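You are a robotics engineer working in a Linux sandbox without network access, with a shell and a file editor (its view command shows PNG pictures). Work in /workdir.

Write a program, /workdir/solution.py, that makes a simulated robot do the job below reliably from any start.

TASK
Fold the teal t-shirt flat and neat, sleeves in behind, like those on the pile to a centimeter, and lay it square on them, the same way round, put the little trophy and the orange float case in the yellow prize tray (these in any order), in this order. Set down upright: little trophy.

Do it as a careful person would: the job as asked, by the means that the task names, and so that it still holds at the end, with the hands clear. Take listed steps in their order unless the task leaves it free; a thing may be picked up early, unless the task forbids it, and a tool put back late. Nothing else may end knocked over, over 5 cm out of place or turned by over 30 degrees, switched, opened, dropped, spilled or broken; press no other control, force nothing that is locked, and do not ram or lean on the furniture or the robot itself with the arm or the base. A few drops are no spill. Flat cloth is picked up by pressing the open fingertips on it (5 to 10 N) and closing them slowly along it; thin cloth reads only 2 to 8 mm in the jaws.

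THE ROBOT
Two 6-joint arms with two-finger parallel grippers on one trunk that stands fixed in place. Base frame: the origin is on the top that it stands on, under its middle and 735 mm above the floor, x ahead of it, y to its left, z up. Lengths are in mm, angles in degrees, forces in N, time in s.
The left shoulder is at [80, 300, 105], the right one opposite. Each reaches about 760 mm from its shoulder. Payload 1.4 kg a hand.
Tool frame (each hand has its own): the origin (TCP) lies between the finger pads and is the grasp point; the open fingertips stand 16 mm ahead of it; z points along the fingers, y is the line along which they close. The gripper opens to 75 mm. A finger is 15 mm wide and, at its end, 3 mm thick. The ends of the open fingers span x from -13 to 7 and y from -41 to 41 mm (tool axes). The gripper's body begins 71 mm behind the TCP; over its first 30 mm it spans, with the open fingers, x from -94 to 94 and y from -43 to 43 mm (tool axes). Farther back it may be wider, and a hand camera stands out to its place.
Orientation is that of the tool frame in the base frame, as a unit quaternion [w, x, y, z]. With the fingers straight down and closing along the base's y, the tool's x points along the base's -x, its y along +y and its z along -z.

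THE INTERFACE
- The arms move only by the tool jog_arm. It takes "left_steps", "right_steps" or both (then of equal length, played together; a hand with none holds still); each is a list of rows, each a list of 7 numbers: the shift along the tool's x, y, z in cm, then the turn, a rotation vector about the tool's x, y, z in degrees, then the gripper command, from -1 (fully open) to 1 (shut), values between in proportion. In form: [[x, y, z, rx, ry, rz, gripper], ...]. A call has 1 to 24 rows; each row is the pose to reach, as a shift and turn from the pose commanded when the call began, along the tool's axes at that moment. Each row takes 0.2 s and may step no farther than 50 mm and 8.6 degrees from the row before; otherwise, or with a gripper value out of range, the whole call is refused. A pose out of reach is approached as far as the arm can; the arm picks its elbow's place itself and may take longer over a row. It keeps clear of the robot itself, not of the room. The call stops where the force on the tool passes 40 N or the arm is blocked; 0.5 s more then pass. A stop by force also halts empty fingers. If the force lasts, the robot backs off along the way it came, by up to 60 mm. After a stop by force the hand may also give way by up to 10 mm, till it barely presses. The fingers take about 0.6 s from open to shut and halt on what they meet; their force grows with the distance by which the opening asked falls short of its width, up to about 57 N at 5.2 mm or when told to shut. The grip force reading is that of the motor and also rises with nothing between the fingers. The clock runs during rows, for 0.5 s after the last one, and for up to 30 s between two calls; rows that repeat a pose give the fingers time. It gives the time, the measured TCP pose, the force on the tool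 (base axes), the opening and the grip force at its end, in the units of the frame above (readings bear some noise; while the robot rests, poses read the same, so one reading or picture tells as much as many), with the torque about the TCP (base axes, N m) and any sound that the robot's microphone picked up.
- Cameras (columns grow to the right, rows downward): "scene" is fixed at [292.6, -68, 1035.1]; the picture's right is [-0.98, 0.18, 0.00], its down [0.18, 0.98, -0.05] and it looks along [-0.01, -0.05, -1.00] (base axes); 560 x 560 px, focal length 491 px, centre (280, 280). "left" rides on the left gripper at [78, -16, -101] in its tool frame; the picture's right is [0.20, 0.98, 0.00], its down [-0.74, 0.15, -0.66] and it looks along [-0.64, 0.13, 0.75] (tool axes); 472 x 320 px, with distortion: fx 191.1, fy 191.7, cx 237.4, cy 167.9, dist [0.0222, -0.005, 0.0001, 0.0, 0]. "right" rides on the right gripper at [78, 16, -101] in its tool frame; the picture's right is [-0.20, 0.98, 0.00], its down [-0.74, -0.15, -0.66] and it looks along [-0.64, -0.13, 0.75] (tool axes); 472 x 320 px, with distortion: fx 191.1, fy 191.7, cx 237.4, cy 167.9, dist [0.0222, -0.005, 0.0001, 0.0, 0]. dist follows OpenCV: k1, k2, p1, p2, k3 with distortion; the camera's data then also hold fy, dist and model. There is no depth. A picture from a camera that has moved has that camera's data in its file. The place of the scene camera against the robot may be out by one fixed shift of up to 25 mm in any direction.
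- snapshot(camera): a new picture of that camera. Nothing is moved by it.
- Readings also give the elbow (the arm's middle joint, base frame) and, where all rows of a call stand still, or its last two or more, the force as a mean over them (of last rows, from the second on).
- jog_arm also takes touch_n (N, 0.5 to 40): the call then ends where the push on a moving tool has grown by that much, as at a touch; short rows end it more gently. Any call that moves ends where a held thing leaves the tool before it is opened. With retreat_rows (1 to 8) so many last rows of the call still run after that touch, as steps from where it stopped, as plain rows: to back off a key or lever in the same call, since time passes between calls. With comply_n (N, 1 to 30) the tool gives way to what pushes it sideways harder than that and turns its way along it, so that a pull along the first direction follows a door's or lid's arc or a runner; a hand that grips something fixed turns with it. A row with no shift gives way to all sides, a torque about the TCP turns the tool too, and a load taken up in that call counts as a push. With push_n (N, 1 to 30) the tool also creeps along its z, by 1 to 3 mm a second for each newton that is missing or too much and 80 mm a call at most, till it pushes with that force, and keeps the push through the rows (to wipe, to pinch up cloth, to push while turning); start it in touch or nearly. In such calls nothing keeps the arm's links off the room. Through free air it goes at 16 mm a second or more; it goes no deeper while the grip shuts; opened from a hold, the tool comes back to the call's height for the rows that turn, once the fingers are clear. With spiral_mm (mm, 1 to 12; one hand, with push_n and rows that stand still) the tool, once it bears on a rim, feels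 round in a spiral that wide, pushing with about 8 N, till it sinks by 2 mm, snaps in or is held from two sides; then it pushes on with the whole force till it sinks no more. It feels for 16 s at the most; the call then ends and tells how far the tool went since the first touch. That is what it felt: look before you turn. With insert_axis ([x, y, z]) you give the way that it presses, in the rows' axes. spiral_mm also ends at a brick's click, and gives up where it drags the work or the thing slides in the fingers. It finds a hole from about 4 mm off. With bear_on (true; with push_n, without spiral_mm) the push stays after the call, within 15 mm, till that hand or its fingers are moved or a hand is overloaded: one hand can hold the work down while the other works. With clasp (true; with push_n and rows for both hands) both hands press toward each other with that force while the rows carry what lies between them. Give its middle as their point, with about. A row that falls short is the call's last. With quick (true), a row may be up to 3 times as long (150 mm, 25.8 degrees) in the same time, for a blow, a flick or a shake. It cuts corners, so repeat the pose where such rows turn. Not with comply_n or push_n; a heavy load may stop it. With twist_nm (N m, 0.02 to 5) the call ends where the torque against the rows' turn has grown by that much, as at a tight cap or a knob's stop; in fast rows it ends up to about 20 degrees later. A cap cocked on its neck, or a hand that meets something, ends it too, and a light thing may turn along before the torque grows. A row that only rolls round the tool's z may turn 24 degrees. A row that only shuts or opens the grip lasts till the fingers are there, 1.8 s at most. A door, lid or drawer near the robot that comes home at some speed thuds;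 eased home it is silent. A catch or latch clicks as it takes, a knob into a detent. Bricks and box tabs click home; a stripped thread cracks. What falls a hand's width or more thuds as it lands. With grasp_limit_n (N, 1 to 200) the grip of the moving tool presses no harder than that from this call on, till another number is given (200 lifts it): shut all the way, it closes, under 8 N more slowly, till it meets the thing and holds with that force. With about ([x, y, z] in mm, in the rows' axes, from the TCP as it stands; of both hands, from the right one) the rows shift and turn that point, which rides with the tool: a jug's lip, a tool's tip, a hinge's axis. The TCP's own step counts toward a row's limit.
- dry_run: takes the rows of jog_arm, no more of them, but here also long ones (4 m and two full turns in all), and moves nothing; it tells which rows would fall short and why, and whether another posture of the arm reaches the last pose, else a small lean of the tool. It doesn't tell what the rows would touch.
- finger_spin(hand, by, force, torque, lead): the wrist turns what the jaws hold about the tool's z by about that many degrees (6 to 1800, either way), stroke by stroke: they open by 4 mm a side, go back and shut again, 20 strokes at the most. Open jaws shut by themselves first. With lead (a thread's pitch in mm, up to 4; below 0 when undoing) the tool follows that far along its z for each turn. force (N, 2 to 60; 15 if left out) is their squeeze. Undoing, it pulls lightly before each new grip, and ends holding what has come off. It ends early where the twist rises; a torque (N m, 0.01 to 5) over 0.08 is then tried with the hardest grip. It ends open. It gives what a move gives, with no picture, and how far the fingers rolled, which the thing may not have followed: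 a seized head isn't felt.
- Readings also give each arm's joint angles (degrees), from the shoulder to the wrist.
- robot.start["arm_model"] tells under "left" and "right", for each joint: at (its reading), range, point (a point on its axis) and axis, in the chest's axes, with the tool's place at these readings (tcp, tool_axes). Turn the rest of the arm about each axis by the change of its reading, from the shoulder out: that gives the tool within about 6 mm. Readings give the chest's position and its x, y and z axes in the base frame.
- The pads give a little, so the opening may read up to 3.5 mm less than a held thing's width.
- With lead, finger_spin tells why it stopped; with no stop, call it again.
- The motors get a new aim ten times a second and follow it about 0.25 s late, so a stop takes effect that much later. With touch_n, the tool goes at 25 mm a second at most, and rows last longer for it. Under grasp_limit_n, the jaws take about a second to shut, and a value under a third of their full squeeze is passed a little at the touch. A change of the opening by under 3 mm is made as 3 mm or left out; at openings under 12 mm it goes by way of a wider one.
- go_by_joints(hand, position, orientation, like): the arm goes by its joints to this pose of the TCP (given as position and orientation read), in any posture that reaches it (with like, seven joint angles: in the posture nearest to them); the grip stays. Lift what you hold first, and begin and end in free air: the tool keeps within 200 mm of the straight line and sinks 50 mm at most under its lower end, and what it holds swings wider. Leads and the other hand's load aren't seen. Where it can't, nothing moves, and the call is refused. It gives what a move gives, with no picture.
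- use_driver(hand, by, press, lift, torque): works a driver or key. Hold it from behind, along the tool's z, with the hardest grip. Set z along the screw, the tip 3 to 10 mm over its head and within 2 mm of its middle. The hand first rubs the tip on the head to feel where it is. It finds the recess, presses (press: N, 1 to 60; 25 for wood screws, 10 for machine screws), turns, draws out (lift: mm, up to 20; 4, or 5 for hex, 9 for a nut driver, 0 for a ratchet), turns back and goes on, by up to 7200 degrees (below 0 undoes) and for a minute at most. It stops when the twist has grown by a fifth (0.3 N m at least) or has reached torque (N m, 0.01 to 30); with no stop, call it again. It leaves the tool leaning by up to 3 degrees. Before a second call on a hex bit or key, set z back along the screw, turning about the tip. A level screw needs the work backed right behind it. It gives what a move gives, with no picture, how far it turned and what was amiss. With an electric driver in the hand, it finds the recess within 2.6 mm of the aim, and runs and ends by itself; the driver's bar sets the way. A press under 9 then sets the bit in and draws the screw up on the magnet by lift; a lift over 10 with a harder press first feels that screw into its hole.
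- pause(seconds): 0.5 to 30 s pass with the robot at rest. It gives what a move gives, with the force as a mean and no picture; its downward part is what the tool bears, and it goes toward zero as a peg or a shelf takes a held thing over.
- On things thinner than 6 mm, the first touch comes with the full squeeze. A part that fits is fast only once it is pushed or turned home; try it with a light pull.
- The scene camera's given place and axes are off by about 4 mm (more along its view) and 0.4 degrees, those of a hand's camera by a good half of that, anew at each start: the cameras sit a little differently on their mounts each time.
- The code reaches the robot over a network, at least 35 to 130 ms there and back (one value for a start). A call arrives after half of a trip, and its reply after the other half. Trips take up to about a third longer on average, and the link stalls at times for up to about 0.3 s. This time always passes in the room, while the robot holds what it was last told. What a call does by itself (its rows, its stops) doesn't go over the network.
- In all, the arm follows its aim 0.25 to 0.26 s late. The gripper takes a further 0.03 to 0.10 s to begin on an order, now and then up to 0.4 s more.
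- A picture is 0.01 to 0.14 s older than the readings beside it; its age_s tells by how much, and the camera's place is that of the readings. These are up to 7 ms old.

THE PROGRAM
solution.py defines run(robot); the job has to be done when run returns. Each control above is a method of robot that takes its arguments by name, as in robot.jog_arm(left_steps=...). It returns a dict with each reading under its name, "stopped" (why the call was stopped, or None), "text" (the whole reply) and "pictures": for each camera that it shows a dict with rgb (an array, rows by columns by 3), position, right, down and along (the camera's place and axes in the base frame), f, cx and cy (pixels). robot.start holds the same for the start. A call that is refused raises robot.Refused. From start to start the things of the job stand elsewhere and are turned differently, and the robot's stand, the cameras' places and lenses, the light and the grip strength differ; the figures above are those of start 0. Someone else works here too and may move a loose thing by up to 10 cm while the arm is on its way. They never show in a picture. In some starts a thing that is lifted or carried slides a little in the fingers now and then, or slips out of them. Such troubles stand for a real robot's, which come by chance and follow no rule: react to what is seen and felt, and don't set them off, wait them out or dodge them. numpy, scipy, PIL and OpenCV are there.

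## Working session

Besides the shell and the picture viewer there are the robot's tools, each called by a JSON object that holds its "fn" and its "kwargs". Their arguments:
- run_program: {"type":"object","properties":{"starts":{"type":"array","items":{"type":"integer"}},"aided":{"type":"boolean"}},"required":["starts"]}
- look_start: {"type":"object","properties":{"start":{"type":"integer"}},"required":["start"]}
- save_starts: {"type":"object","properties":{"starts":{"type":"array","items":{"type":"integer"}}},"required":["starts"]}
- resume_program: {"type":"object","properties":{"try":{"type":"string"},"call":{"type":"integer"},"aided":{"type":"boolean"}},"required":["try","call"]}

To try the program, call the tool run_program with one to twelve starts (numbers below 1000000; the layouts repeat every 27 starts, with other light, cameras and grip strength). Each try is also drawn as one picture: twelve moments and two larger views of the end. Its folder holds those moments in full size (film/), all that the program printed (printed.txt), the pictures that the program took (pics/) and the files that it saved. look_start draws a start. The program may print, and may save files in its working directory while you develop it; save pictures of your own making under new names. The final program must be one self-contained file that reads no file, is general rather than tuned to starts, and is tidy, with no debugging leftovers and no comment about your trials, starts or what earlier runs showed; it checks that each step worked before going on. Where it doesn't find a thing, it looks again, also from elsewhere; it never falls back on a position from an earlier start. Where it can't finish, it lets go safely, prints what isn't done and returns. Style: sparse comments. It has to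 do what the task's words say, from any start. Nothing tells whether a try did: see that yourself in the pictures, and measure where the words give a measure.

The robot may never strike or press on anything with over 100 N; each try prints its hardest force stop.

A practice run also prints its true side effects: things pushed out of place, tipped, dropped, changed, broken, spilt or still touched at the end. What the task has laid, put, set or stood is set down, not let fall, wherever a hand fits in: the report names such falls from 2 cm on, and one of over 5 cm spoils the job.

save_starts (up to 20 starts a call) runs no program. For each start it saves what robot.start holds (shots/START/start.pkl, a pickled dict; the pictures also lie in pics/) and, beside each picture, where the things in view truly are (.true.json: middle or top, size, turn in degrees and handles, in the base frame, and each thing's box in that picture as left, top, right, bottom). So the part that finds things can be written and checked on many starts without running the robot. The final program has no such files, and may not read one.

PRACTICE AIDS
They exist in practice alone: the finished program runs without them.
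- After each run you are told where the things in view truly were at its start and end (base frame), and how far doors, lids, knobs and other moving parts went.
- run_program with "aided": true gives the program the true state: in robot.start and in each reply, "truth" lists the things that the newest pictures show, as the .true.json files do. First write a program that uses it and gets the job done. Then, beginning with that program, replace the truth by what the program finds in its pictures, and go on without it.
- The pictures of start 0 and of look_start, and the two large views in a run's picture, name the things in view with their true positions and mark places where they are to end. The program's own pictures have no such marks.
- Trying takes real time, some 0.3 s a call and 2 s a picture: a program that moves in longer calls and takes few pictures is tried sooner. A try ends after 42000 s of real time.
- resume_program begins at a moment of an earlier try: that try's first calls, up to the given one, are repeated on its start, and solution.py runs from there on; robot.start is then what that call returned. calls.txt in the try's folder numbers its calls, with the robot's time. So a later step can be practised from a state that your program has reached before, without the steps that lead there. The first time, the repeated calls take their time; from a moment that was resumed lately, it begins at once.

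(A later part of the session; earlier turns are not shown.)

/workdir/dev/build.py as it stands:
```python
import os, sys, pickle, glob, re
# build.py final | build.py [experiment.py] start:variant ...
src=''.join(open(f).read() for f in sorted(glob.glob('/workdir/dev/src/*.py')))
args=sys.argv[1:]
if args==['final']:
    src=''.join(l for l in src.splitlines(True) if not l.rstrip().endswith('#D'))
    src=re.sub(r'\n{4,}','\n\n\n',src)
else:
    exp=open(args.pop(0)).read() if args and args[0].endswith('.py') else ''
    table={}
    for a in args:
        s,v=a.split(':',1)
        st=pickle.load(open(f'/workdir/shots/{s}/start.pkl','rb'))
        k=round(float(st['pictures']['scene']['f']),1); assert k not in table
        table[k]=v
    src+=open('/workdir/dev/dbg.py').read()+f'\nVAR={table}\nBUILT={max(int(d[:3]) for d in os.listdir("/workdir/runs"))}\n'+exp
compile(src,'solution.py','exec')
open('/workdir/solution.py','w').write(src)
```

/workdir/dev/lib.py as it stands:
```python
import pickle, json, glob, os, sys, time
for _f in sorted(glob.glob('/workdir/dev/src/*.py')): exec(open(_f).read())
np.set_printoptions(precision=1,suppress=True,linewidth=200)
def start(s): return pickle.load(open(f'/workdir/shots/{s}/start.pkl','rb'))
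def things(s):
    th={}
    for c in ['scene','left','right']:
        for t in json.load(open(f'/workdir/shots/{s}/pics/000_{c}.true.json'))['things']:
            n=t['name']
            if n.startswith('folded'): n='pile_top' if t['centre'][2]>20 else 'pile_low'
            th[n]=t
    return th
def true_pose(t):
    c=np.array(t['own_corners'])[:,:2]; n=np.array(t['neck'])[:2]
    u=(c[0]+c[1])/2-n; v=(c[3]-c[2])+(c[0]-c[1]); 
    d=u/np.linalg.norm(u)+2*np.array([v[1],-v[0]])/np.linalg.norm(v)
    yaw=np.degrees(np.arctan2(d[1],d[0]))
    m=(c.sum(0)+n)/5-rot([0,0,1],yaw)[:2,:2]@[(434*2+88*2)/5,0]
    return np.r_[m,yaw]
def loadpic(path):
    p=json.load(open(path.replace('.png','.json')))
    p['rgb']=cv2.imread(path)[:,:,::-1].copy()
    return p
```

```bash
cd /workdir; python3 dev/build.py; python3 dev/fake.py 0 2>&1 | grep -E "calls|FAIL|Error|Not done|line " | head
```

```text
[19] FAILED Traceback (most recent call last):
  File "<string>", line 1650, in run
  File "<string>", line 1643, in do_shirt
  File "<string>", line 1389, in stack
Not done, the t-shirt: it was not seen to lie square on the pile
0 calls 186 t 273
```

{"fn": "run_program", "kwargs": {"starts": [54,56,58,63,65,66,71,73,74,75,76,80], "aided": true}}

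```text
start 54: the program ran to its end; ended at 299 s after 277 calls; force stops 0; side effects: none; picture: runs/055_start54/film.png
truly, at the start (base frame, mm): teal t-shirt middle [355.0, 32.0, 2.0], its own corners (two of the hem, then the upper outer ends) [[582.0, 204.0, 2.0], [590.0, -129.0, 2.0], [246.0, -223.0, 3.0], [234.0, 281.0, 3.0]], the middle of its top edge [152.0, 27.0, 2.0], 100% lying open; little trophy middle [573.0, -215.0, 26.0], turned 122.0 degrees; derby tray top [319.0, -295.0, 4.0], turned 68.0 degrees; orange float case middle [505.0, -306.0, 11.0], turned 144.0 degrees; folded teal t-shirt middle [414.0, 431.0, 31.0], turned 97.0 degrees; folded teal t-shirt middle [414.0, 424.0, 10.0], turned 94.0 degrees; yellow prize tray middle [319.0, -295.0, 14.0], turned 68.0 degrees; spoon case middle [392.0, 607.0, 8.0], turned 82.0 degrees; jig case middle [482.0, 610.0, 8.0], turned 96.0 degrees; flat box left side middle [399.0, 691.0, 2.0], turned to 0.0 degrees (shut 90.0, open 0.0); flat box left front ear middle [495.0, 691.0, 2.0], turned to -0.0 degrees (shut 90.0, open 0.0)
truly, at the end (base frame, mm): teal t-shirt middle [426.0, 430.0, 54.0], its own corners (two of the hem, then the upper outer ends) [[350.0, 395.0, 51.0], [355.0, 456.0, 50.0], [385.0, 380.0, 57.0], [423.0, 462.0, 56.0]], the middle of its top edge [310.0, 416.0, 43.0], 28% lying open; little trophy middle [295.0, -283.0, 30.0], turned 68.0 degrees; derby tray top [319.0, -295.0, 4.0], turned 68.0 degrees; orange float case middle [342.0, -303.0, 15.0], turned 157.0 degrees; folded teal t-shirt middle [414.0, 431.0, 31.0], turned 97.0 degrees; yellow prize tray middle [319.0, -295.0, 14.0], turned 68.0 degrees; folded teal t-shirt middle [414.0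, 424.0, 10.0], turned 94.0 degrees; spoon case middle [392.0, 607.0, 8.0], turned 82.0 degrees; flat box left side middle [399.0, 691.0, 2.0], turned to 0.0 degrees (shut 90.0, open 0.0); jig case middle [482.0, 610.0, 8.0], turned 96.0 degrees; flat box left front ear middle [495.0, 691.0, 2.0], turned to -0.0 degrees (shut 90.0, open 0.0); flat box middle [399.0, 805.0, 2.0], turned 90.0 degrees
truly, parts that move: flat box left side turns from 90 (shut) to 0 (open) degrees: 0 at the start, 0 to 0 on the way, 0 at the end; flat box left front ear turns from 90 (shut) to 0 (open) degrees: -0 at the start, -0 to -0 on the way, -0 at the end; flat box left lid wing turns from 90 (shut) to 0 (open) degrees: 0 at the start, 0 to 0 on the way, 0 at the end; flat box lid turns from 90 (shut) to 0 (open) degrees: -0 at the start, -0 to -0 on the way, -0 at the end; flat box lid flap turns from 90 (shut) to 0 (open) degrees: 0 at the start, 0 to 0 on the way, 0 at the end; flat box left back ear turns from 90 (shut) to 0 (open) degrees: 0 at the start, 0 to 0 on the way, 0 at the end; flat box back wall turns from 90 (shut) to 0 (open) degrees: -0 at the start, -0 to -0 on the way, -0 at the end; flat box front wall turns from 90 (shut) to 0 (open) degrees: -0 at the start, -0 to -0 on the way, -0 at the end

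start 56: the program ran to its end; ended at 301 s after 283 calls; force stops 0; side effects: none; picture: runs/055_start56/film.png
truly, at the start (base frame, mm): teal t-shirt middle [380.0, -17.0, 2.0], its own corners (two of the hem, then the upper outer ends) [[616.0, 144.0, 2.0], [607.0, -189.0, 2.0], [258.0, -266.0, 3.0], [272.0, 238.0, 3.0]], the middle of its top edge [177.0, -12.0, 2.0], 100% lying open; little trophy middle [511.0, -269.0, 26.0], turned -44.0 degrees; derby tray top [361.0, -326.0, 4.0], turned 91.0 degrees; orange float case middle [493.0, -370.0, 11.0], turned -48.0 degrees; yellow prize tray middle [361.0, -326.0, 14.0], turned 91.0 degrees; folded teal t-shirt middle [340.0, 391.0, 31.0], turned 106.0 degrees; folded teal t-shirt middle [341.0, 382.0, 10.0], turned 103.0 degrees; spoon case middle [392.0, 557.0, 8.0], turned 82.0 degrees; jig case middle [482.0, 560.0, 8.0], turned 96.0 degrees; flat box left side middle [399.0, 641.0, 2.0], turned to 0.0 degrees (shut 90.0, open 0.0); flat box left front ear middle [495.0, 641.0, 2.0], turned to -0.0 degrees (shut 90.0, open 0.0)
truly, at the end (base frame, mm): teal t-shirt middle [353.0, 390.0, 54.0], its own corners (two of the hem, then the upper outer ends) [[285.0, 352.0, 51.0], [276.0, 395.0, 51.0], [345.0, 373.0, 47.0], [297.0, 422.0, 57.0]], the middle of its top edge [238.0, 362.0, 43.0], 29% lying open; little trophy middle [334.0, -325.0, 30.0], turned -89.0 degrees; derby tray top [361.0, -326.0, 4.0], turned 91.0 degrees; orange float case middle [386.0, -328.0, 15.0], turned 0.0 degrees; sinker tin middle [302.0, 555.0, 8.0], turned 90.0 degrees; flat box left lid wing middle [213.0, 651.0, 2.0], turned to 0.0 degrees (shut 90.0, open 0.0); folded teal t-shirt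 middle [341.0, 382.0, 10.0], turned 103.0 degrees; flat box left back ear middle [305.0, 641.0, 2.0], turned to 0.0 degrees (shut 90.0, open 0.0); spoon case middle [392.0, 557.0, 8.0], turned 82.0 degrees; yellow prize tray middle [361.0, -326.0, 14.0], turned 91.0 degrees; flat box left side middle [399.0, 641.0, 2.0], turned to 0.0 degrees (shut 90.0, open 0.0); flat box lid middle [215.0, 755.0, 2.0], turned to -0.0 degrees (shut 90.0, open 0.0); flat box back wall middle [304.0, 755.0, 2.0], turned to -0.0 degrees (shut 90.0, open 0.0); jig case middle [482.0, 560.0, 8.0], turned 96.0 degrees; flat box middle [399.0, 755.0, 2.0], turned 90.0 degrees; flat box left front ear middle [495.0, 641.0, 2.0], turned to -0.0 degrees (shut 90.0, open 0.0)
truly, parts that move: flat box left side turns from 90 (shut) to 0 (open) degrees: 0 at the start, 0 to 0 on the way, 0 at the end; flat box left front ear turns from 90 (shut) to 0 (open) degrees: -0 at the start, -0 to -0 on the way, -0 at the end; flat box left lid wing turns from 90 (shut) to 0 (open) degrees: 0 at the start, 0 to 0 on the way, 0 at the end; flat box lid turns from 90 (shut) to 0 (open) degrees: -0 at the start, -0 to -0 on the way, -0 at the end; flat box lid flap turns from 90 (shut) to 0 (open) degrees: 0 at the start, 0 to 0 on the way, 0 at the end; flat box back wall turns from 90 (shut) to 0 (open) degrees: -0 at the start, -0 to -0 on the way, -0 at the end; flat box right lid wing turns from 90 (shut) to 0 (open) degrees: 0 at the start, 0 to 0 on the way, 0 at the end; flat box left back ear turns from 90 (shut) to 0 (open) degrees: 0 at the start, 0 to 0 on the way, 0 at the end

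start 58: the program ran to its end; ended at 303 s after 270 calls; force stops 0; side effects: none; picture: runs/055_start58/film.png
truly, at the start (base frame, mm): teal t-shirt middle [385.0, -16.0, 2.0], its own corners (two of the hem, then the upper outer ends) [[613.0, 155.0, 2.0], [620.0, -178.0, 2.0], [277.0, -270.0, 5.0], [265.0, 234.0, 3.0]], the middle of its top edge [182.0, -20.0, 2.0], 100% lying open; little trophy middle [447.0, -241.0, 26.0], turned 66.0 degrees; derby tray top [326.0, -326.0, 4.0], turned 91.0 degrees; orange float case middle [494.0, -390.0, 11.0], turned 125.0 degrees; folded teal t-shirt middle [464.0, 398.0, 31.0], turned 94.0 degrees; folded teal t-shirt middle [463.0, 393.0, 10.0], turned 91.0 degrees; yellow prize tray middle [326.0, -326.0, 14.0], turned 91.0 degrees; sinker tin middle [352.0, 555.0, 8.0], turned 90.0 degrees; spoon case middle [442.0, 557.0, 8.0], turned 82.0 degrees; jig case middle [532.0, 560.0, 8.0], turned 96.0 degrees; flat box left side middle [449.0, 641.0, 2.0], turned to 0.0 degrees (shut 90.0, open 0.0); flat box left front ear middle [545.0, 641.0, 2.0], turned to -0.0 degrees (shut 90.0, open 0.0)
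truly, at the end (base frame, mm): teal t-shirt middle [482.0, 397.0, 55.0], its own corners (two of the hem, then the upper outer ends) [[401.0, 376.0, 52.0], [405.0, 410.0, 52.0], [450.0, 350.0, 61.0], [499.0, 411.0, 53.0]], the middle of its top edge [368.0, 383.0, 43.0], 27% lying open; little trophy middle [365.0, -326.0, 30.0], turned 91.0 degrees; derby tray top [326.0, -326.0, 4.0], turned 91.0 degrees; orange float case middle [301.0, -327.0, 15.0], turned -178.0 degrees; yellow prize tray middle [326.0, -326.0, 14.0], turned 91.0 degrees; spoon case middle [442.0, 557.0, 8.0], turned 82.0 degrees; folded teal t-shirt middle [464.0, 398.0, 31.0], turned 94.0 degrees; folded teal t-shirt middle [463.0, 393.0, 10.0], turned 91.0 degrees; flat box left side middle [449.0, 641.0, 2.0], turned to 0.0 degrees (shut 90.0, open 0.0); jig case middle [532.0, 560.0, 8.0], turned 96.0 degrees; flat box middle [449.0, 755.0, 2.0], turned 90.0 degrees
truly, parts that move: flat box left side turns from 90 (shut) to 0 (open) degrees: 0 at the start, 0 to 0 on the way, 0 at the end; flat box left front ear turns from 90 (shut) to 0 (open) degrees: -0 at the start, -0 to -0 on the way, -0 at the end; flat box lid flap turns from 90 (shut) to 0 (open) degrees: 0 at the start, 0 to 0 on the way, 0 at the end; flat box lid turns from 90 (shut) to 0 (open) degrees: -0 at the start, -0 to -0 on the way, -0 at the end; flat box left lid wing turns from 90 (shut) to 0 (open) degrees: 0 at the start, 0 to 0 on the way, 0 at the end; flat box back wall turns from 90 (shut) to 0 (open) degrees: -0 at the start, -0 to -0 on the way, -0 at the end; flat box left back ear turns from 90 (shut) to 0 (open) degrees: 0 at the start, 0 to 0 on the way, 0 at the end; flat box front wall turns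 from 90 (shut) to 0 (open) degrees: -0 at the start, -0 to -0 on the way, -0 at the end

start 63: the program ran to its end; ended at 296 s after 271 calls; force stops 0; side effects: none; picture: runs/055_start63/film.png
truly, at the start (base frame, mm): teal t-shirt middle [373.0, 33.0, 2.0], its own corners (two of the hem, then the upper outer ends) [[604.0, 200.0, 2.0], [605.0, -133.0, 2.0], [259.0, -220.0, 3.0], [257.0, 285.0, 3.0]], the middle of its top edge [170.0, 32.0, 2.0], 100% lying open; little trophy middle [473.0, -248.0, 26.0], turned 82.0 degrees; derby tray top [273.0, -283.0, 4.0], turned 84.0 degrees; orange float case middle [562.0, -311.0, 11.0], turned 149.0 degrees; folded teal t-shirt middle [442.0, 454.0, 31.0], turned 97.0 degrees; folded teal t-shirt middle [442.0, 446.0, 10.0], turned 95.0 degrees; yellow prize tray middle [273.0, -283.0, 14.0], turned 84.0 degrees; spoon case middle [442.0, 607.0, 8.0], turned 82.0 degrees; jig case middle [532.0, 610.0, 8.0], turned 96.0 degrees; flat box left side middle [449.0, 691.0, 2.0], turned to 0.0 degrees (shut 90.0, open 0.0); flat box left front ear middle [545.0, 691.0, 2.0], turned to -0.0 degrees (shut 90.0, open 0.0)
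truly, at the end (base frame, mm): teal t-shirt middle [460.0, 451.0, 55.0], its own corners (two of the hem, then the upper outer ends) [[389.0, 432.0, 54.0], [388.0, 456.0, 50.0], [419.0, 396.0, 59.0], [458.0, 481.0, 50.0]], the middle of its top edge [345.0, 434.0, 43.0], 27% lying open; little trophy middle [307.0, -289.0, 30.0], turned 83.0 degrees; derby tray top [273.0, -283.0, 4.0], turned 84.0 degrees; orange float case middle [247.0, -283.0, 15.0], turned 160.0 degrees; yellow prize tray middle [273.0, -283.0, 14.0], turned 84.0 degrees; folded teal t-shirt middle [442.0, 454.0, 31.0], turned 97.0 degrees; folded teal t-shirt middle [442.0, 446.0, 10.0], turned 95.0 degrees; spoon case middle [442.0, 607.0, 8.0], turned 82.0 degrees; flat box left side middle [449.0, 691.0, 2.0], turned to 0.0 degrees (shut 90.0, open 0.0); jig case middle [532.0, 610.0, 8.0], turned 96.0 degrees
truly, parts that move: flat box left side turns from 90 (shut) to 0 (open) degrees: 0 at the start, 0 to 0 on the way, 0 at the end; flat box left front ear turns from 90 (shut) to 0 (open) degrees: -0 at the start, -0 to -0 on the way, -0 at the end; flat box left lid wing turns from 90 (shut) to 0 (open) degrees: 0 at the start, 0 to 0 on the way, 0 at the end; flat box left back ear turns from 90 (shut) to 0 (open) degrees: 0 at the start, 0 to 0 on the way, 0 at the end; flat box lid turns from 90 (shut) to 0 (open) degrees: -0 at the start, -0 to -0 on the way, -0 at the end; flat box back wall turns from 90 (shut) to 0 (open) degrees: -0 at the start, -0 to -0 on the way, -0 at the end; flat box lid flap turns from 90 (shut) to 0 (open) degrees: 0 at the start, 0 to 0 on the way, 0 at the end; flat box front wall turns from 90 (shut) to 0 (open) degrees: -0 at the start, -0 to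 -0 on the way, -0 at the end

start 65: the program ran to its end; ended at 193 s after 196 calls; force stops 0; side effects: none; picture: runs/055_start65/film.png
truly, at the start (base frame, mm): teal t-shirt middle [338.0, -19.0, 2.0], its own corners (two of the hem, then the upper outer ends) [[568.0, 149.0, 2.0], [571.0, -184.0, 2.0], [226.0, -272.0, 3.0], [221.0, 232.0, 3.0]], the middle of its top edge [135.0, -21.0, 2.0], 100% lying open; little trophy middle [404.0, -265.0, 26.0], turned 91.0 degrees; derby tray top [329.0, -350.0, 4.0], turned 88.0 degrees; orange float case middle [528.0, -273.0, 11.0], turned -147.0 degrees; folded teal t-shirt middle [409.0, 376.0, 31.0], turned 77.0 degrees; folded teal t-shirt middle [411.0, 375.0, 10.0], turned 74.0 degrees; yellow prize tray middle [329.0, -350.0, 14.0], turned 88.0 degrees; spoon case middle [392.0, 557.0, 8.0], turned 82.0 degrees; jig case middle [482.0, 560.0, 8.0], turned 96.0 degrees; flat box left side middle [399.0, 641.0, 2.0], turned to 0.0 degrees (shut 90.0, open 0.0); flat box left front ear middle [495.0, 641.0, 2.0], turned to -0.0 degrees (shut 90.0, open 0.0)
truly, at the end (base frame, mm): teal t-shirt middle [295.0, 43.0, 7.0], its own corners (two of the hem, then the upper outer ends) [[518.0, 73.0, 16.0], [521.0, 29.0, 17.0], [187.0, 105.0, 18.0], [197.0, 9.0, 15.0]], the middle of its top edge [93.0, 35.0, 2.0], 52% lying open; little trophy middle [369.0, -349.0, 30.0], turned -2.0 degrees; derby tray top [329.0, -350.0, 4.0], turned 88.0 degrees; orange float case middle [312.0, -346.0, 15.0], turned 178.0 degrees; yellow prize tray middle [329.0, -350.0, 14.0], turned 88.0 degrees
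truly, parts that move: flat box left side turns from 90 (shut) to 0 (open) degrees: 0 at the start, 0 to 0 on the way, 0 at the end; flat box left front ear turns from 90 (shut) to 0 (open) degrees: -0 at the start, -0 to -0 on the way, -0 at the end; flat box left lid wing turns from 90 (shut) to 0 (open) degrees: 0 at the start, 0 to 0 on the way, 0 at the end; flat box lid turns from 90 (shut) to 0 (open) degrees: -0 at the start, -0 to -0 on the way, -0 at the end; flat box lid flap turns from 90 (shut) to 0 (open) degrees: 0 at the start, 0 to 0 on the way, 0 at the end; flat box right lid wing turns from 90 (shut) to 0 (open) degrees: 0 at the start, 0 to 0 on the way, 0 at the end; flat box left back ear turns from 90 (shut) to 0 (open) degrees: 0 at the start, 0 to 0 on the way, 0 at the end; flat box back wall turns from 90 (shut) to 0 (open) degrees: -0 at the start, -0 to -0 on the way, -0 at the end
Not done, the t-shirt: a shoulder of the t-shirt was not seen

start 66: the program ran to its end; ended at 336 s after 297 calls; force stops 0; side effects: none; picture: runs/055_start66/film.png
truly, at the start (base frame, mm): teal t-shirt middle [344.0, -117.0, 2.0], its own corners (two of the hem, then the upper outer ends) [[572.0, 54.0, 2.0], [579.0, -279.0, 2.0], [234.0, -372.0, 3.0], [224.0, 133.0, 3.0]], the middle of its top edge [141.0, -121.0, 2.0], 100% lying open; little trophy middle [511.0, -324.0, 26.0], turned -59.0 degrees; derby tray top [312.0, -472.0, 4.0], turned 95.0 degrees; orange float case middle [525.0, -456.0, 11.0], turned 95.0 degrees; folded teal t-shirt middle [352.0, 287.0, 31.0], turned 96.0 degrees; folded teal t-shirt middle [352.0, 280.0, 10.0], turned 94.0 degrees; spoon case middle [392.0, 457.0, 8.0], turned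 82.0 degrees; sinker tin middle [302.0, 455.0, 8.0], turned 90.0 degrees; jig case middle [482.0, 460.0, 8.0], turned 96.0 degrees; yellow prize tray middle [312.0, -472.0, 14.0], turned 95.0 degrees; flat box left side middle [399.0, 541.0, 2.0], turned to 0.0 degrees (shut 90.0, open 0.0); flat box left back ear middle [305.0, 541.0, 2.0], turned to 0.0 degrees (shut 90.0, open 0.0); flat box left front ear middle [495.0, 541.0, 2.0], turned to -0.0 degrees (shut 90.0, open 0.0); flat box middle [399.0, 655.0, 2.0], turned 90.0 degrees; flat box front wall middle [493.0, 655.0, 2.0], turned to -0.0 degrees (shut 90.0, open 0.0); flat box wall top middle [519.0, 655.0, 2.0], turned to -0.0 degrees (shut 90.0, open 0.0)
truly, at the end (base frame, mm): teal t-shirt middle [365.0, 285.0, 54.0], its own corners (two of the hem, then the upper outer ends) [[292.0, 255.0, 51.0], [289.0, 308.0, 51.0], [336.0, 223.0, 51.0], [321.0, 328.0, 55.0]], the middle of its top edge [244.0, 279.0, 43.0], 28% lying open; little trophy middle [351.0, -468.0, 30.0], turned 4.0 degrees; derby tray top [312.0, -472.0, 4.0], turned 95.0 degrees; orange float case middle [309.0, -472.0, 15.0], turned 94.0 degrees; sinker tin middle [302.0, 455.0, 8.0], turned 90.0 degrees; yellow prize tray middle [312.0, -472.0, 14.0], turned 95.0 degrees; flat box left back ear middle [305.0, 541.0, 2.0], turned to 0.0 degrees (shut 90.0, open 0.0); spoon case middle [392.0, 457.0, 8.0], turned 82.0 degrees; flat box left side middle [399.0, 541.0, 2.0], turned to 0.0 degrees (shut 90.0, open 0.0); folded teal t-shirt middle [352.0, 287.0, 31.0], turned 96.0 degrees; folded teal t-shirt middle [352.0, 280.0, 10.0], turned 94.0 degrees; flat box middle [399.0, 655.0, 2.0], turned 90.0 degrees; jig case middle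 [482.0, 460.0, 8.0], turned 96.0 degrees; flat box left front ear middle [495.0, 541.0, 2.0], turned to -0.0 degrees (shut 90.0, open 0.0); flat box front wall middle [493.0, 655.0, 2.0], turned to -0.0 degrees (shut 90.0, open 0.0); flat box right side middle [399.0, 769.0, 2.0], turned to 0.0 degrees (shut 90.0, open 0.0)
truly, parts that move: flat box left side turns from 90 (shut) to 0 (open) degrees: 0 at the start, 0 to 0 on the way, 0 at the end; flat box left back ear turns from 90 (shut) to 0 (open) degrees: 0 at the start, 0 to 0 on the way, 0 at the end; flat box left front ear turns from 90 (shut) to 0 (open) degrees: -0 at the start, -0 to -0 on the way, -0 at the end; flat box front wall turns from 90 (shut) to 0 (open) degrees: -0 at the start, -0 to -0 on the way, -0 at the end; flat box wall top turns from 90 (shut) to 0 (open) degrees: -0 at the start, -0 to -0 on the way, -0 at the end; flat box left lid wing turns from 90 (shut) to 0 (open) degrees: 0 at the start, 0 to 0 on the way, 0 at the end; flat box lid turns from 90 (shut) to 0 (open) degrees: -0 at the start, -0 to -0 on the way, -0 at the end; flat box back wall turns from 90 (shut) to 0 (open) degrees: -0 at the start, -0 to -0 on the way, -0 at the end

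start 71: the program ran to its end; ended at 173 s after 165 calls; force stops 0; side effects: none; picture: runs/055_start71/film.png
truly, at the start (base frame, mm): teal t-shirt middle [293.0, 34.0, 2.0], its own corners (two of the hem, then the upper outer ends) [[524.0, 201.0, 2.0], [524.0, -132.0, 2.0], [178.0, -218.0, 3.0], [178.0, 286.0, 3.0]], the middle of its top edge [90.0, 34.0, 2.0], 100% lying open; little trophy middle [392.0, -277.0, 26.0], turned 141.0 degrees; derby tray top [230.0, -303.0, 4.0], turned 98.0 degrees; orange float case middle [493.0, -213.0, 11.0], turned 75.0 degrees; folded teal t-shirt middle [398.0, 437.0, 31.0], turned 100.0 degrees; folded teal t-shirt middle [399.0, 427.0, 10.0], turned 98.0 degrees; yellow prize tray middle [230.0, -303.0, 14.0], turned 98.0 degrees; spoon case middle [342.0, 607.0, 8.0], turned 82.0 degrees; jig case middle [432.0, 610.0, 8.0], turned 96.0 degrees; flat box left side middle [349.0, 691.0, 2.0], turned to 0.0 degrees (shut 90.0, open 0.0); flat box left front ear middle [445.0, 691.0, 2.0], turned to -0.0 degrees (shut 90.0, open 0.0)
truly, at the end (base frame, mm): teal t-shirt middle [292.0, 67.0, 5.0], its own corners (two of the hem, then the upper outer ends) [[528.0, 189.0, 2.0], [515.0, -6.0, 16.0], [186.0, 95.0, 9.0], [186.0, 292.0, 2.0]], the middle of its top edge [89.0, 42.0, 2.0], 79% lying open; little trophy middle [277.0, -298.0, 30.0], turned -172.0 degrees; derby tray top [232.0, -304.0, 4.0], turned 98.0 degrees; orange float case middle [210.0, -309.0, 15.0], turned 35.0 degrees; yellow prize tray middle [232.0, -304.0, 14.0], turned 98.0 degrees; folded teal t-shirt middle [398.0, 437.0, 31.0], turned 100.0 degrees; folded teal t-shirt middle [399.0, 427.0, 10.0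], turned 98.0 degrees; jig case middle [432.0, 610.0, 8.0], turned 96.0 degrees
truly, parts that move: flat box left side turns from 90 (shut) to 0 (open) degrees: 0 at the start, 0 to 0 on the way, 0 at the end; flat box left front ear turns from 90 (shut) to 0 (open) degrees: -0 at the start, -0 to -0 on the way, -0 at the end; flat box left lid wing turns from 90 (shut) to 0 (open) degrees: 0 at the start, 0 to 0 on the way, 0 at the end; flat box left back ear turns from 90 (shut) to 0 (open) degrees: 0 at the start, 0 to 0 on the way, 0 at the end; flat box lid turns from 90 (shut) to 0 (open) degrees: -0 at the start, -0 to -0 on the way, -0 at the end; flat box back wall turns from 90 (shut) to 0 (open) degrees: -0 at the start, -0 to -0 on the way, -0 at the end; flat box lid flap turns from 90 (shut) to 0 (open) degrees: 0 at the start, 0 to 0 on the way, 0 at the end; flat box front wall turns from 90 (shut) to 0 (open) degrees: -0 at the start, -0 to -0 on the way, -0 at the end
Not done, the t-shirt: a move was cut short: stopped (right hand): the arm was blocked; the commanded pose is now the measured one

start 73: the program ran to its end; ended at 308 s after 284 calls; force stops 0; side effects: none; picture: runs/055_start73/film.png
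truly, at the start (base frame, mm): teal t-shirt middle [406.0, 40.0, 2.0], its own corners (two of the hem, then the upper outer ends) [[637.0, 207.0, 2.0], [637.0, -126.0, 2.0], [291.0, -212.0, 3.0], [291.0, 292.0, 3.0]], the middle of its top edge [203.0, 40.0, 2.0], 100% lying open; little trophy middle [418.0, -235.0, 26.0], turned -44.0 degrees; derby tray top [295.0, -324.0, 4.0], turned 88.0 degrees; orange float case middle [537.0, -214.0, 11.0], turned 116.0 degrees; yellow prize tray middle [295.0, -324.0, 14.0], turned 88.0 degrees; folded teal t-shirt middle [418.0, 436.0, 31.0], turned 88.0 degrees; folded teal t-shirt middle [420.0, 435.0, 10.0], turned 86.0 degrees; spoon case middle [442.0, 607.0, 8.0], turned 82.0 degrees; jig case middle [532.0, 610.0, 8.0], turned 96.0 degrees; flat box left side middle [449.0, 691.0, 2.0], turned to 0.0 degrees (shut 90.0, open 0.0); flat box left front ear middle [545.0, 691.0, 2.0], turned to -0.0 degrees (shut 90.0, open 0.0)
truly, at the end (base frame, mm): teal t-shirt middle [431.0, 424.0, 54.0], its own corners (two of the hem, then the upper outer ends) [[342.0, 421.0, 52.0], [357.0, 458.0, 50.0], [389.0, 381.0, 62.0], [443.0, 449.0, 46.0]], the middle of its top edge [320.0, 418.0, 43.0], 27% lying open; little trophy middle [333.0, -324.0, 30.0], turned -93.0 degrees; derby tray top [295.0, -324.0, 4.0], turned 88.0 degrees; orange float case middle [291.0, -323.0, 15.0], turned 89.0 degrees; yellow prize tray middle [295.0, -324.0, 14.0], turned 88.0 degrees; folded teal t-shirt middle [420.0, 435.0, 10.0], turned 86.0 degrees; spoon case middle [442.0, 607.0, 8.0], turned 82.0 degrees; flat box left side middle [449.0, 691.0, 2.0], turned to 0.0 degrees (shut 90.0, open 0.0); jig case middle [532.0,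 610.0, 8.0], turned 96.0 degrees
truly, parts that move: flat box left side turns from 90 (shut) to 0 (open) degrees: 0 at the start, 0 to 0 on the way, 0 at the end; flat box left front ear turns from 90 (shut) to 0 (open) degrees: -0 at the start, -0 to -0 on the way, -0 at the end; flat box lid flap turns from 90 (shut) to 0 (open) degrees: 0 at the start, 0 to 0 on the way, 0 at the end; flat box lid turns from 90 (shut) to 0 (open) degrees: -0 at the start, -0 to -0 on the way, -0 at the end; flat box left back ear turns from 90 (shut) to 0 (open) degrees: 0 at the start, 0 to 0 on the way, 0 at the end; flat box left lid wing turns from 90 (shut) to 0 (open) degrees: 0 at the start, 0 to 0 on the way, 0 at the end; flat box back wall turns from 90 (shut) to 0 (open) degrees: -0 at the start, -0 to -0 on the way, -0 at the end; flat box front wall turns from 90 (shut) to 0 (open) degrees: -0 at the start, -0 to -0 on the way, -0 at the end

start 74: the program ran to its end; ended at 352 s after 300 calls; force stops 0; side effects: none; picture: runs/055_start74/film.png
truly, at the start (base frame, mm): teal t-shirt middle [369.0, 33.0, 2.0], its own corners (two of the hem, then the upper outer ends) [[597.0, 205.0, 2.0], [604.0, -128.0, 2.0], [260.0, -222.0, 3.0], [248.0, 283.0, 3.0]], the middle of its top edge [166.0, 28.0, 2.0], 100% lying open; little trophy middle [464.0, -251.0, 26.0], turned 54.0 degrees; derby tray top [350.0, -281.0, 4.0], turned 88.0 degrees; orange float case middle [537.0, -281.0, 11.0], turned -127.0 degrees; yellow prize tray middle [350.0, -281.0, 14.0], turned 88.0 degrees; folded teal t-shirt middle [514.0, 445.0, 31.0], turned 88.0 degrees; folded teal t-shirt middle [515.0, 444.0, 10.0], turned 85.0 degrees; spoon case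 middle [442.0, 607.0, 8.0], turned 82.0 degrees; jig case middle [532.0, 610.0, 8.0], turned 96.0 degrees; flat box left side middle [449.0, 691.0, 2.0], turned to 0.0 degrees (shut 90.0, open 0.0); flat box left front ear middle [545.0, 691.0, 2.0], turned to -0.0 degrees (shut 90.0, open 0.0)
truly, at the end (base frame, mm): teal t-shirt middle [535.0, 446.0, 54.0], its own corners (two of the hem, then the upper outer ends) [[458.0, 430.0, 54.0], [463.0, 467.0, 51.0], [495.0, 397.0, 55.0], [520.0, 477.0, 51.0]], the middle of its top edge [421.0, 437.0, 43.0], 27% lying open; little trophy middle [389.0, -282.0, 30.0], turned -2.0 degrees; derby tray top [350.0, -281.0, 4.0], turned 88.0 degrees; orange float case middle [336.0, -280.0, 15.0], turned 177.0 degrees; yellow prize tray middle [350.0, -281.0, 14.0], turned 88.0 degrees; folded teal t-shirt middle [514.0, 445.0, 31.0], turned 88.0 degrees; folded teal t-shirt middle [515.0, 444.0, 10.0], turned 85.0 degrees
truly, parts that move: flat box left side turns from 90 (shut) to 0 (open) degrees: 0 at the start, 0 to 0 on the way, 0 at the end; flat box left front ear turns from 90 (shut) to 0 (open) degrees: -0 at the start, -0 to -0 on the way, -0 at the end; flat box left lid wing turns from 90 (shut) to 0 (open) degrees: 0 at the start, 0 to 0 on the way, 0 at the end; flat box left back ear turns from 90 (shut) to 0 (open) degrees: 0 at the start, 0 to 0 on the way, 0 at the end; flat box lid turns from 90 (shut) to 0 (open) degrees: -0 at the start, -0 to -0 on the way, -0 at the end; flat box back wall turns from 90 (shut) to 0 (open) degrees: -0 at the start, -0 to -0 on the way, -0 at the end; flat box lid flap turns from 90 (shut) to 0 (open) degrees: 0 at the start, 0 to 0 on the way, 0 at the end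; flat box front wall turns from 90 (shut) to 0 (open) degrees: -0 at the start, -0 to -0 on the way, -0 at the end

start 75: the program ran to its end; ended at 295 s after 269 calls; force stops 0; side effects: none; picture: runs/055_start75/film.png
truly, at the start (base frame, mm): teal t-shirt middle [356.0, 40.0, 2.0], its own corners (two of the hem, then the upper outer ends) [[587.0, 207.0, 2.0], [587.0, -126.0, 2.0], [241.0, -212.0, 3.0], [241.0, 292.0, 3.0]], the middle of its top edge [153.0, 40.0, 2.0], 100% lying open; little trophy middle [449.0, -319.0, 26.0], turned 80.0 degrees; derby tray top [274.0, -295.0, 4.0], turned 70.0 degrees; orange float case middle [452.0, -225.0, 11.0], turned 92.0 degrees; folded teal t-shirt middle [431.0, 411.0, 31.0], turned 106.0 degrees; folded teal t-shirt middle [433.0, 402.0, 10.0], turned 103.0 degrees; yellow prize tray middle [274.0, -295.0, 14.0], turned 70.0 degrees; spoon case middle [392.0, 607.0, 8.0], turned 82.0 degrees; jig case middle [482.0, 610.0, 8.0], turned 96.0 degrees; flat box left side middle [399.0, 691.0, 2.0], turned to 0.0 degrees (shut 90.0, open 0.0); flat box left front ear middle [495.0, 691.0, 2.0], turned to -0.0 degrees (shut 90.0, open 0.0)
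truly, at the end (base frame, mm): teal t-shirt middle [447.0, 409.0, 54.0], its own corners (two of the hem, then the upper outer ends) [[369.0, 369.0, 52.0], [367.0, 421.0, 50.0], [409.0, 361.0, 63.0], [457.0, 413.0, 54.0]], the middle of its top edge [332.0, 386.0, 43.0], 29% lying open; little trophy middle [308.0, -307.0, 30.0], turned 69.0 degrees; derby tray top [274.0, -295.0, 4.0], turned 70.0 degrees; orange float case middle [262.0, -289.0, 15.0], turned 70.0 degrees; yellow prize tray middle [274.0, -295.0, 14.0], turned 70.0 degrees; folded teal t-shirt middle [431.0, 411.0, 31.0], turned 106.0 degrees; spoon case middle [392.0, 607.0, 8.0], turned 82.0 degrees; folded teal t-shirt middle [433.0, 402.0, 10.0], turned 103.0 degrees; flat box left side middle [399.0, 691.0, 2.0], turned to 0.0 degrees (shut 90.0, open 0.0); jig case middle [482.0, 610.0, 8.0], turned 96.0 degrees; flat box left front ear middle [495.0, 691.0, 2.0], turned to -0.0 degrees (shut 90.0, open 0.0); flat box middle [399.0, 805.0, 2.0], turned 90.0 degrees
truly, parts that move: flat box left side turns from 90 (shut) to 0 (open) degrees: 0 at the start, 0 to 0 on the way, 0 at the end; flat box left front ear turns from 90 (shut) to 0 (open) degrees: -0 at the start, -0 to -0 on the way, -0 at the end; flat box lid flap turns from 90 (shut) to 0 (open) degrees: 0 at the start, 0 to 0 on the way, 0 at the end; flat box left back ear turns from 90 (shut) to 0 (open) degrees: 0 at the start, 0 to 0 on the way, 0 at the end; flat box back wall turns from 90 (shut) to 0 (open) degrees: -0 at the start, -0 to -0 on the way, -0 at the end; flat box left lid wing turns from 90 (shut) to 0 (open) degrees: 0 at the start, 0 to 0 on the way, 0 at the end; flat box lid turns from 90 (shut) to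 0 (open) degrees: -0 at the start, -0 to -0 on the way, -0 at the end; flat box front wall turns from 90 (shut) to 0 (open) degrees: -0 at the start, -0 to -0 on the way, -0 at the end

start 76: the program ran to its end; ended at 309 s after 283 calls; force stops 0; side effects: none; picture: runs/055_start76/film.png
truly, at the start (base frame, mm): teal t-shirt middle [356.0, -60.0, 2.0], its own corners (two of the hem, then the upper outer ends) [[587.0, 107.0, 2.0], [587.0, -226.0, 2.0], [241.0, -312.0, 3.0], [241.0, 192.0, 3.0]], the middle of its top edge [153.0, -60.0, 2.0], 100% lying open; little trophy middle [410.0, -284.0, 26.0], turned -33.0 degrees; derby tray top [340.0, -401.0, 4.0], turned 94.0 degrees; orange float case middle [563.0, -421.0, 11.0], turned -57.0 degrees; folded teal t-shirt middle [429.0, 322.0, 31.0], turned 96.0 degrees; folded teal t-shirt middle [429.0, 315.0, 10.0], turned 93.0 degrees; spoon case middle [392.0, 507.0, 8.0], turned 82.0 degrees; jig case middle [482.0, 510.0, 8.0], turned 96.0 degrees; sinker tin middle [302.0, 505.0, 8.0], turned 90.0 degrees; yellow prize tray middle [340.0, -401.0, 14.0], turned 94.0 degrees; flat box left side middle [399.0, 591.0, 2.0], turned to 0.0 degrees (shut 90.0, open 0.0); flat box left front ear middle [495.0, 591.0, 2.0], turned to -0.0 degrees (shut 90.0, open 0.0); flat box middle [399.0, 705.0, 2.0], turned 90.0 degrees; flat box front wall middle [493.0, 705.0, 2.0], turned to -0.0 degrees (shut 90.0, open 0.0); flat box wall top middle [519.0, 705.0, 2.0], turned to -0.0 degrees (shut 90.0, open 0.0); flat box inner wall middle [544.0, 705.0, 2.0], turned to 0.0 degrees (shut 90.0, open 0.0)
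truly, at the end (base frame, mm): teal t-shirt middle [443.0, 323.0, 55.0], its own corners (two of the hem, then the upper outer ends) [[369.0, 280.0, 49.0], [351.0, 332.0, 52.0], [453.0, 306.0, 47.0], [398.0, 366.0, 60.0]], the middle of its top edge [331.0, 311.0, 43.0], 27% lying open; little trophy middle [375.0, -399.0, 30.0], turned 4.0 degrees; derby tray top [340.0, -401.0, 4.0], turned 94.0 degrees; orange float case middle [313.0, -402.0, 15.0], turned 4.0 degrees; yellow prize tray middle [340.0, -401.0, 14.0], turned 94.0 degrees; spoon case middle [392.0, 507.0, 8.0], turned 82.0 degrees; flat box left side middle [399.0, 591.0, 2.0], turned to 0.0 degrees (shut 90.0, open 0.0); folded teal t-shirt middle [429.0, 322.0, 31.0], turned 96.0 degrees; folded teal t-shirt middle [429.0, 315.0, 10.0], turned 93.0 degrees; jig case middle [482.0, 510.0, 8.0], turned 96.0 degrees; flat box middle [399.0, 705.0, 2.0], turned 90.0 degrees; flat box left front ear middle [495.0, 591.0, 2.0], turned to -0.0 degrees (shut 90.0, open 0.0); flat box front wall middle [493.0, 705.0, 2.0], turned to -0.0 degrees (shut 90.0, open 0.0)
truly, parts that move: flat box left side turns from 90 (shut) to 0 (open) degrees: 0 at the start, 0 to 0 on the way, 0 at the end; flat box left front ear turns from 90 (shut) to 0 (open) degrees: -0 at the start, -0 to -0 on the way, -0 at the end; flat box front wall turns from 90 (shut) to 0 (open) degrees: -0 at the start, -0 to -0 on the way, -0 at the end; flat box wall top turns from 90 (shut) to 0 (open) degrees: -0 at the start, -0 to -0 on the way, -0 at the end; flat box inner wall turns from 90 (shut) to 0 (open) degrees: 0 at the start, 0 to 0 on the way, 0 at the end; flat box left lid wing turns from 90 (shut) to 0 (open) degrees: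 0 at the start, 0 to 0 on the way, 0 at the end; flat box left back ear turns from 90 (shut) to 0 (open) degrees: 0 at the start, 0 to 0 on the way, 0 at the end; flat box lid turns from 90 (shut) to 0 (open) degrees: -0 at the start, -0 to -0 on the way, -0 at the end

start 80: the program ran to its end; ended at 288 s after 278 calls; force stops 0; side effects: none; picture: runs/055_start80/film.png
truly, at the start (base frame, mm): teal t-shirt middle [335.0, -17.0, 2.0], its own corners (two of the hem, then the upper outer ends) [[567.0, 149.0, 2.0], [566.0, -184.0, 2.0], [220.0, -269.0, 3.0], [221.0, 236.0, 3.0]], the middle of its top edge [132.0, -17.0, 2.0], 100% lying open; little trophy middle [398.0, -285.0, 26.0], turned 104.0 degrees; derby tray top [224.0, -353.0, 4.0], turned 90.0 degrees; orange float case middle [523.0, -210.0, 11.0], turned 91.0 degrees; folded teal t-shirt middle [430.0, 357.0, 31.0], turned 107.0 degrees; folded teal t-shirt middle [431.0, 349.0, 10.0], turned 104.0 degrees; yellow prize tray middle [224.0, -353.0, 14.0], turned 90.0 degrees; spoon case middle [392.0, 557.0, 8.0], turned 82.0 degrees; jig case middle [482.0, 560.0, 8.0], turned 96.0 degrees; flat box left side middle [399.0, 641.0, 2.0], turned to 0.0 degrees (shut 90.0, open 0.0); flat box left front ear middle [495.0, 641.0, 2.0], turned to -0.0 degrees (shut 90.0, open 0.0)
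truly, at the end (base frame, mm): teal t-shirt middle [443.0, 355.0, 54.0], its own corners (two of the hem, then the upper outer ends) [[366.0, 306.0, 51.0], [362.0, 365.0, 49.0], [410.0, 301.0, 65.0], [454.0, 375.0, 53.0]], the middle of its top edge [331.0, 318.0, 43.0], 28% lying open; little trophy middle [267.0, -353.0, 30.0], turned 90.0 degrees; derby tray top [224.0, -354.0, 4.0], turned 90.0 degrees; orange float case middle [204.0, -348.0, 15.0], turned 45.0 degrees; yellow prize tray middle [224.0, -354.0, 14.0], turned 90.0 degrees; spoon case middle [392.0, 557.0, 8.0], turned 82.0 degrees; flat box left side middle [399.0, 641.0, 2.0], turned to 0.0 degrees (shut 90.0, open 0.0); jig case middle [482.0, 560.0, 8.0], turned 96.0 degrees; flat box middle [399.0, 755.0, 2.0], turned 90.0 degrees; flat box left front ear middle [495.0, 641.0, 2.0], turned to -0.0 degrees (shut 90.0, open 0.0)
truly, parts that move: flat box left side turns from 90 (shut) to 0 (open) degrees: 0 at the start, 0 to 0 on the way, 0 at the end; flat box left front ear turns from 90 (shut) to 0 (open) degrees: -0 at the start, -0 to -0 on the way, -0 at the end; flat box lid flap turns from 90 (shut) to 0 (open) degrees: 0 at the start, 0 to 0 on the way, 0 at the end; flat box left lid wing turns from 90 (shut) to 0 (open) degrees: 0 at the start, 0 to 0 on the way, 0 at the end; flat box left back ear turns from 90 (shut) to 0 (open) degrees: 0 at the start, 0 to 0 on the way, 0 at the end; flat box lid turns from 90 (shut) to 0 (open) degrees: -0 at the start, -0 to -0 on the way, -0 at the end; flat box back wall turns from 90 (shut) to 0 (open) degrees: -0 at the start, -0 to -0 on the way, -0 at the end; flat box right lid wing turns from 90 (shut) to 0 (open) degrees: 0 at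 the start, 0 to 0 on the way, 0 at the end
```

```bash
cd /workdir; ls dev dev/src; wc -l dev/src/*; ls runs | tail -15
```

```text
dev:
base.py
build.py
cal0.py
co.py
d_find_old.txt
dbg.py
e1.py
e10.py
e11.py
e12.py
e13.py
e14.py
e15.py
e16.py
e17.py
e18.py
e19.py
e2.py
e20.py
e21.py
e22.py
e23.py
e24.py
e3.py
e30.py
e4.py
e5.py
e6.py
e7.py
e8.py
e9.py
f.sh
f2.py
f3.py
fake.py
fin.sh
held.py
it.py
kin.py
lib.py
m0.png
m1.png
m2.png
mont.py
mot.py
o.png
o2.png
ol.py
pk.py
pl.py
pnp.pkl
pv.py
sh.py
sl.py
src
src_045
src_052
sv.py
t1.py
t10.py
t2.py
t3.py
t4.py
t5.py
t6.py
t7.py
t8.py
t9.py
tmpl.py
tr.py
variants.txt
view.py
vis.py
vw.py
x.sh
y.sh
z.sh
zz.py

dev/src:
a_kin.py
b_view.py
c_bot.py
d_find.py
e_fold.py
f_stack.py
g_main.py
  176 dev/src/a_kin.py
  251 dev/src/b_view.py
  233 dev/src/c_bot.py
  275 dev/src/d_find.py
  291 dev/src/e_fold.py
  163 dev/src/f_stack.py
  265 dev/src/g_main.py
 1654 total
054_start40
054_start42
054_start44
055_start54
055_start56
055_start58
055_start63
055_start65
055_start66
055_start71
055_start73
055_start74
055_start75
055_start76
055_start80
```

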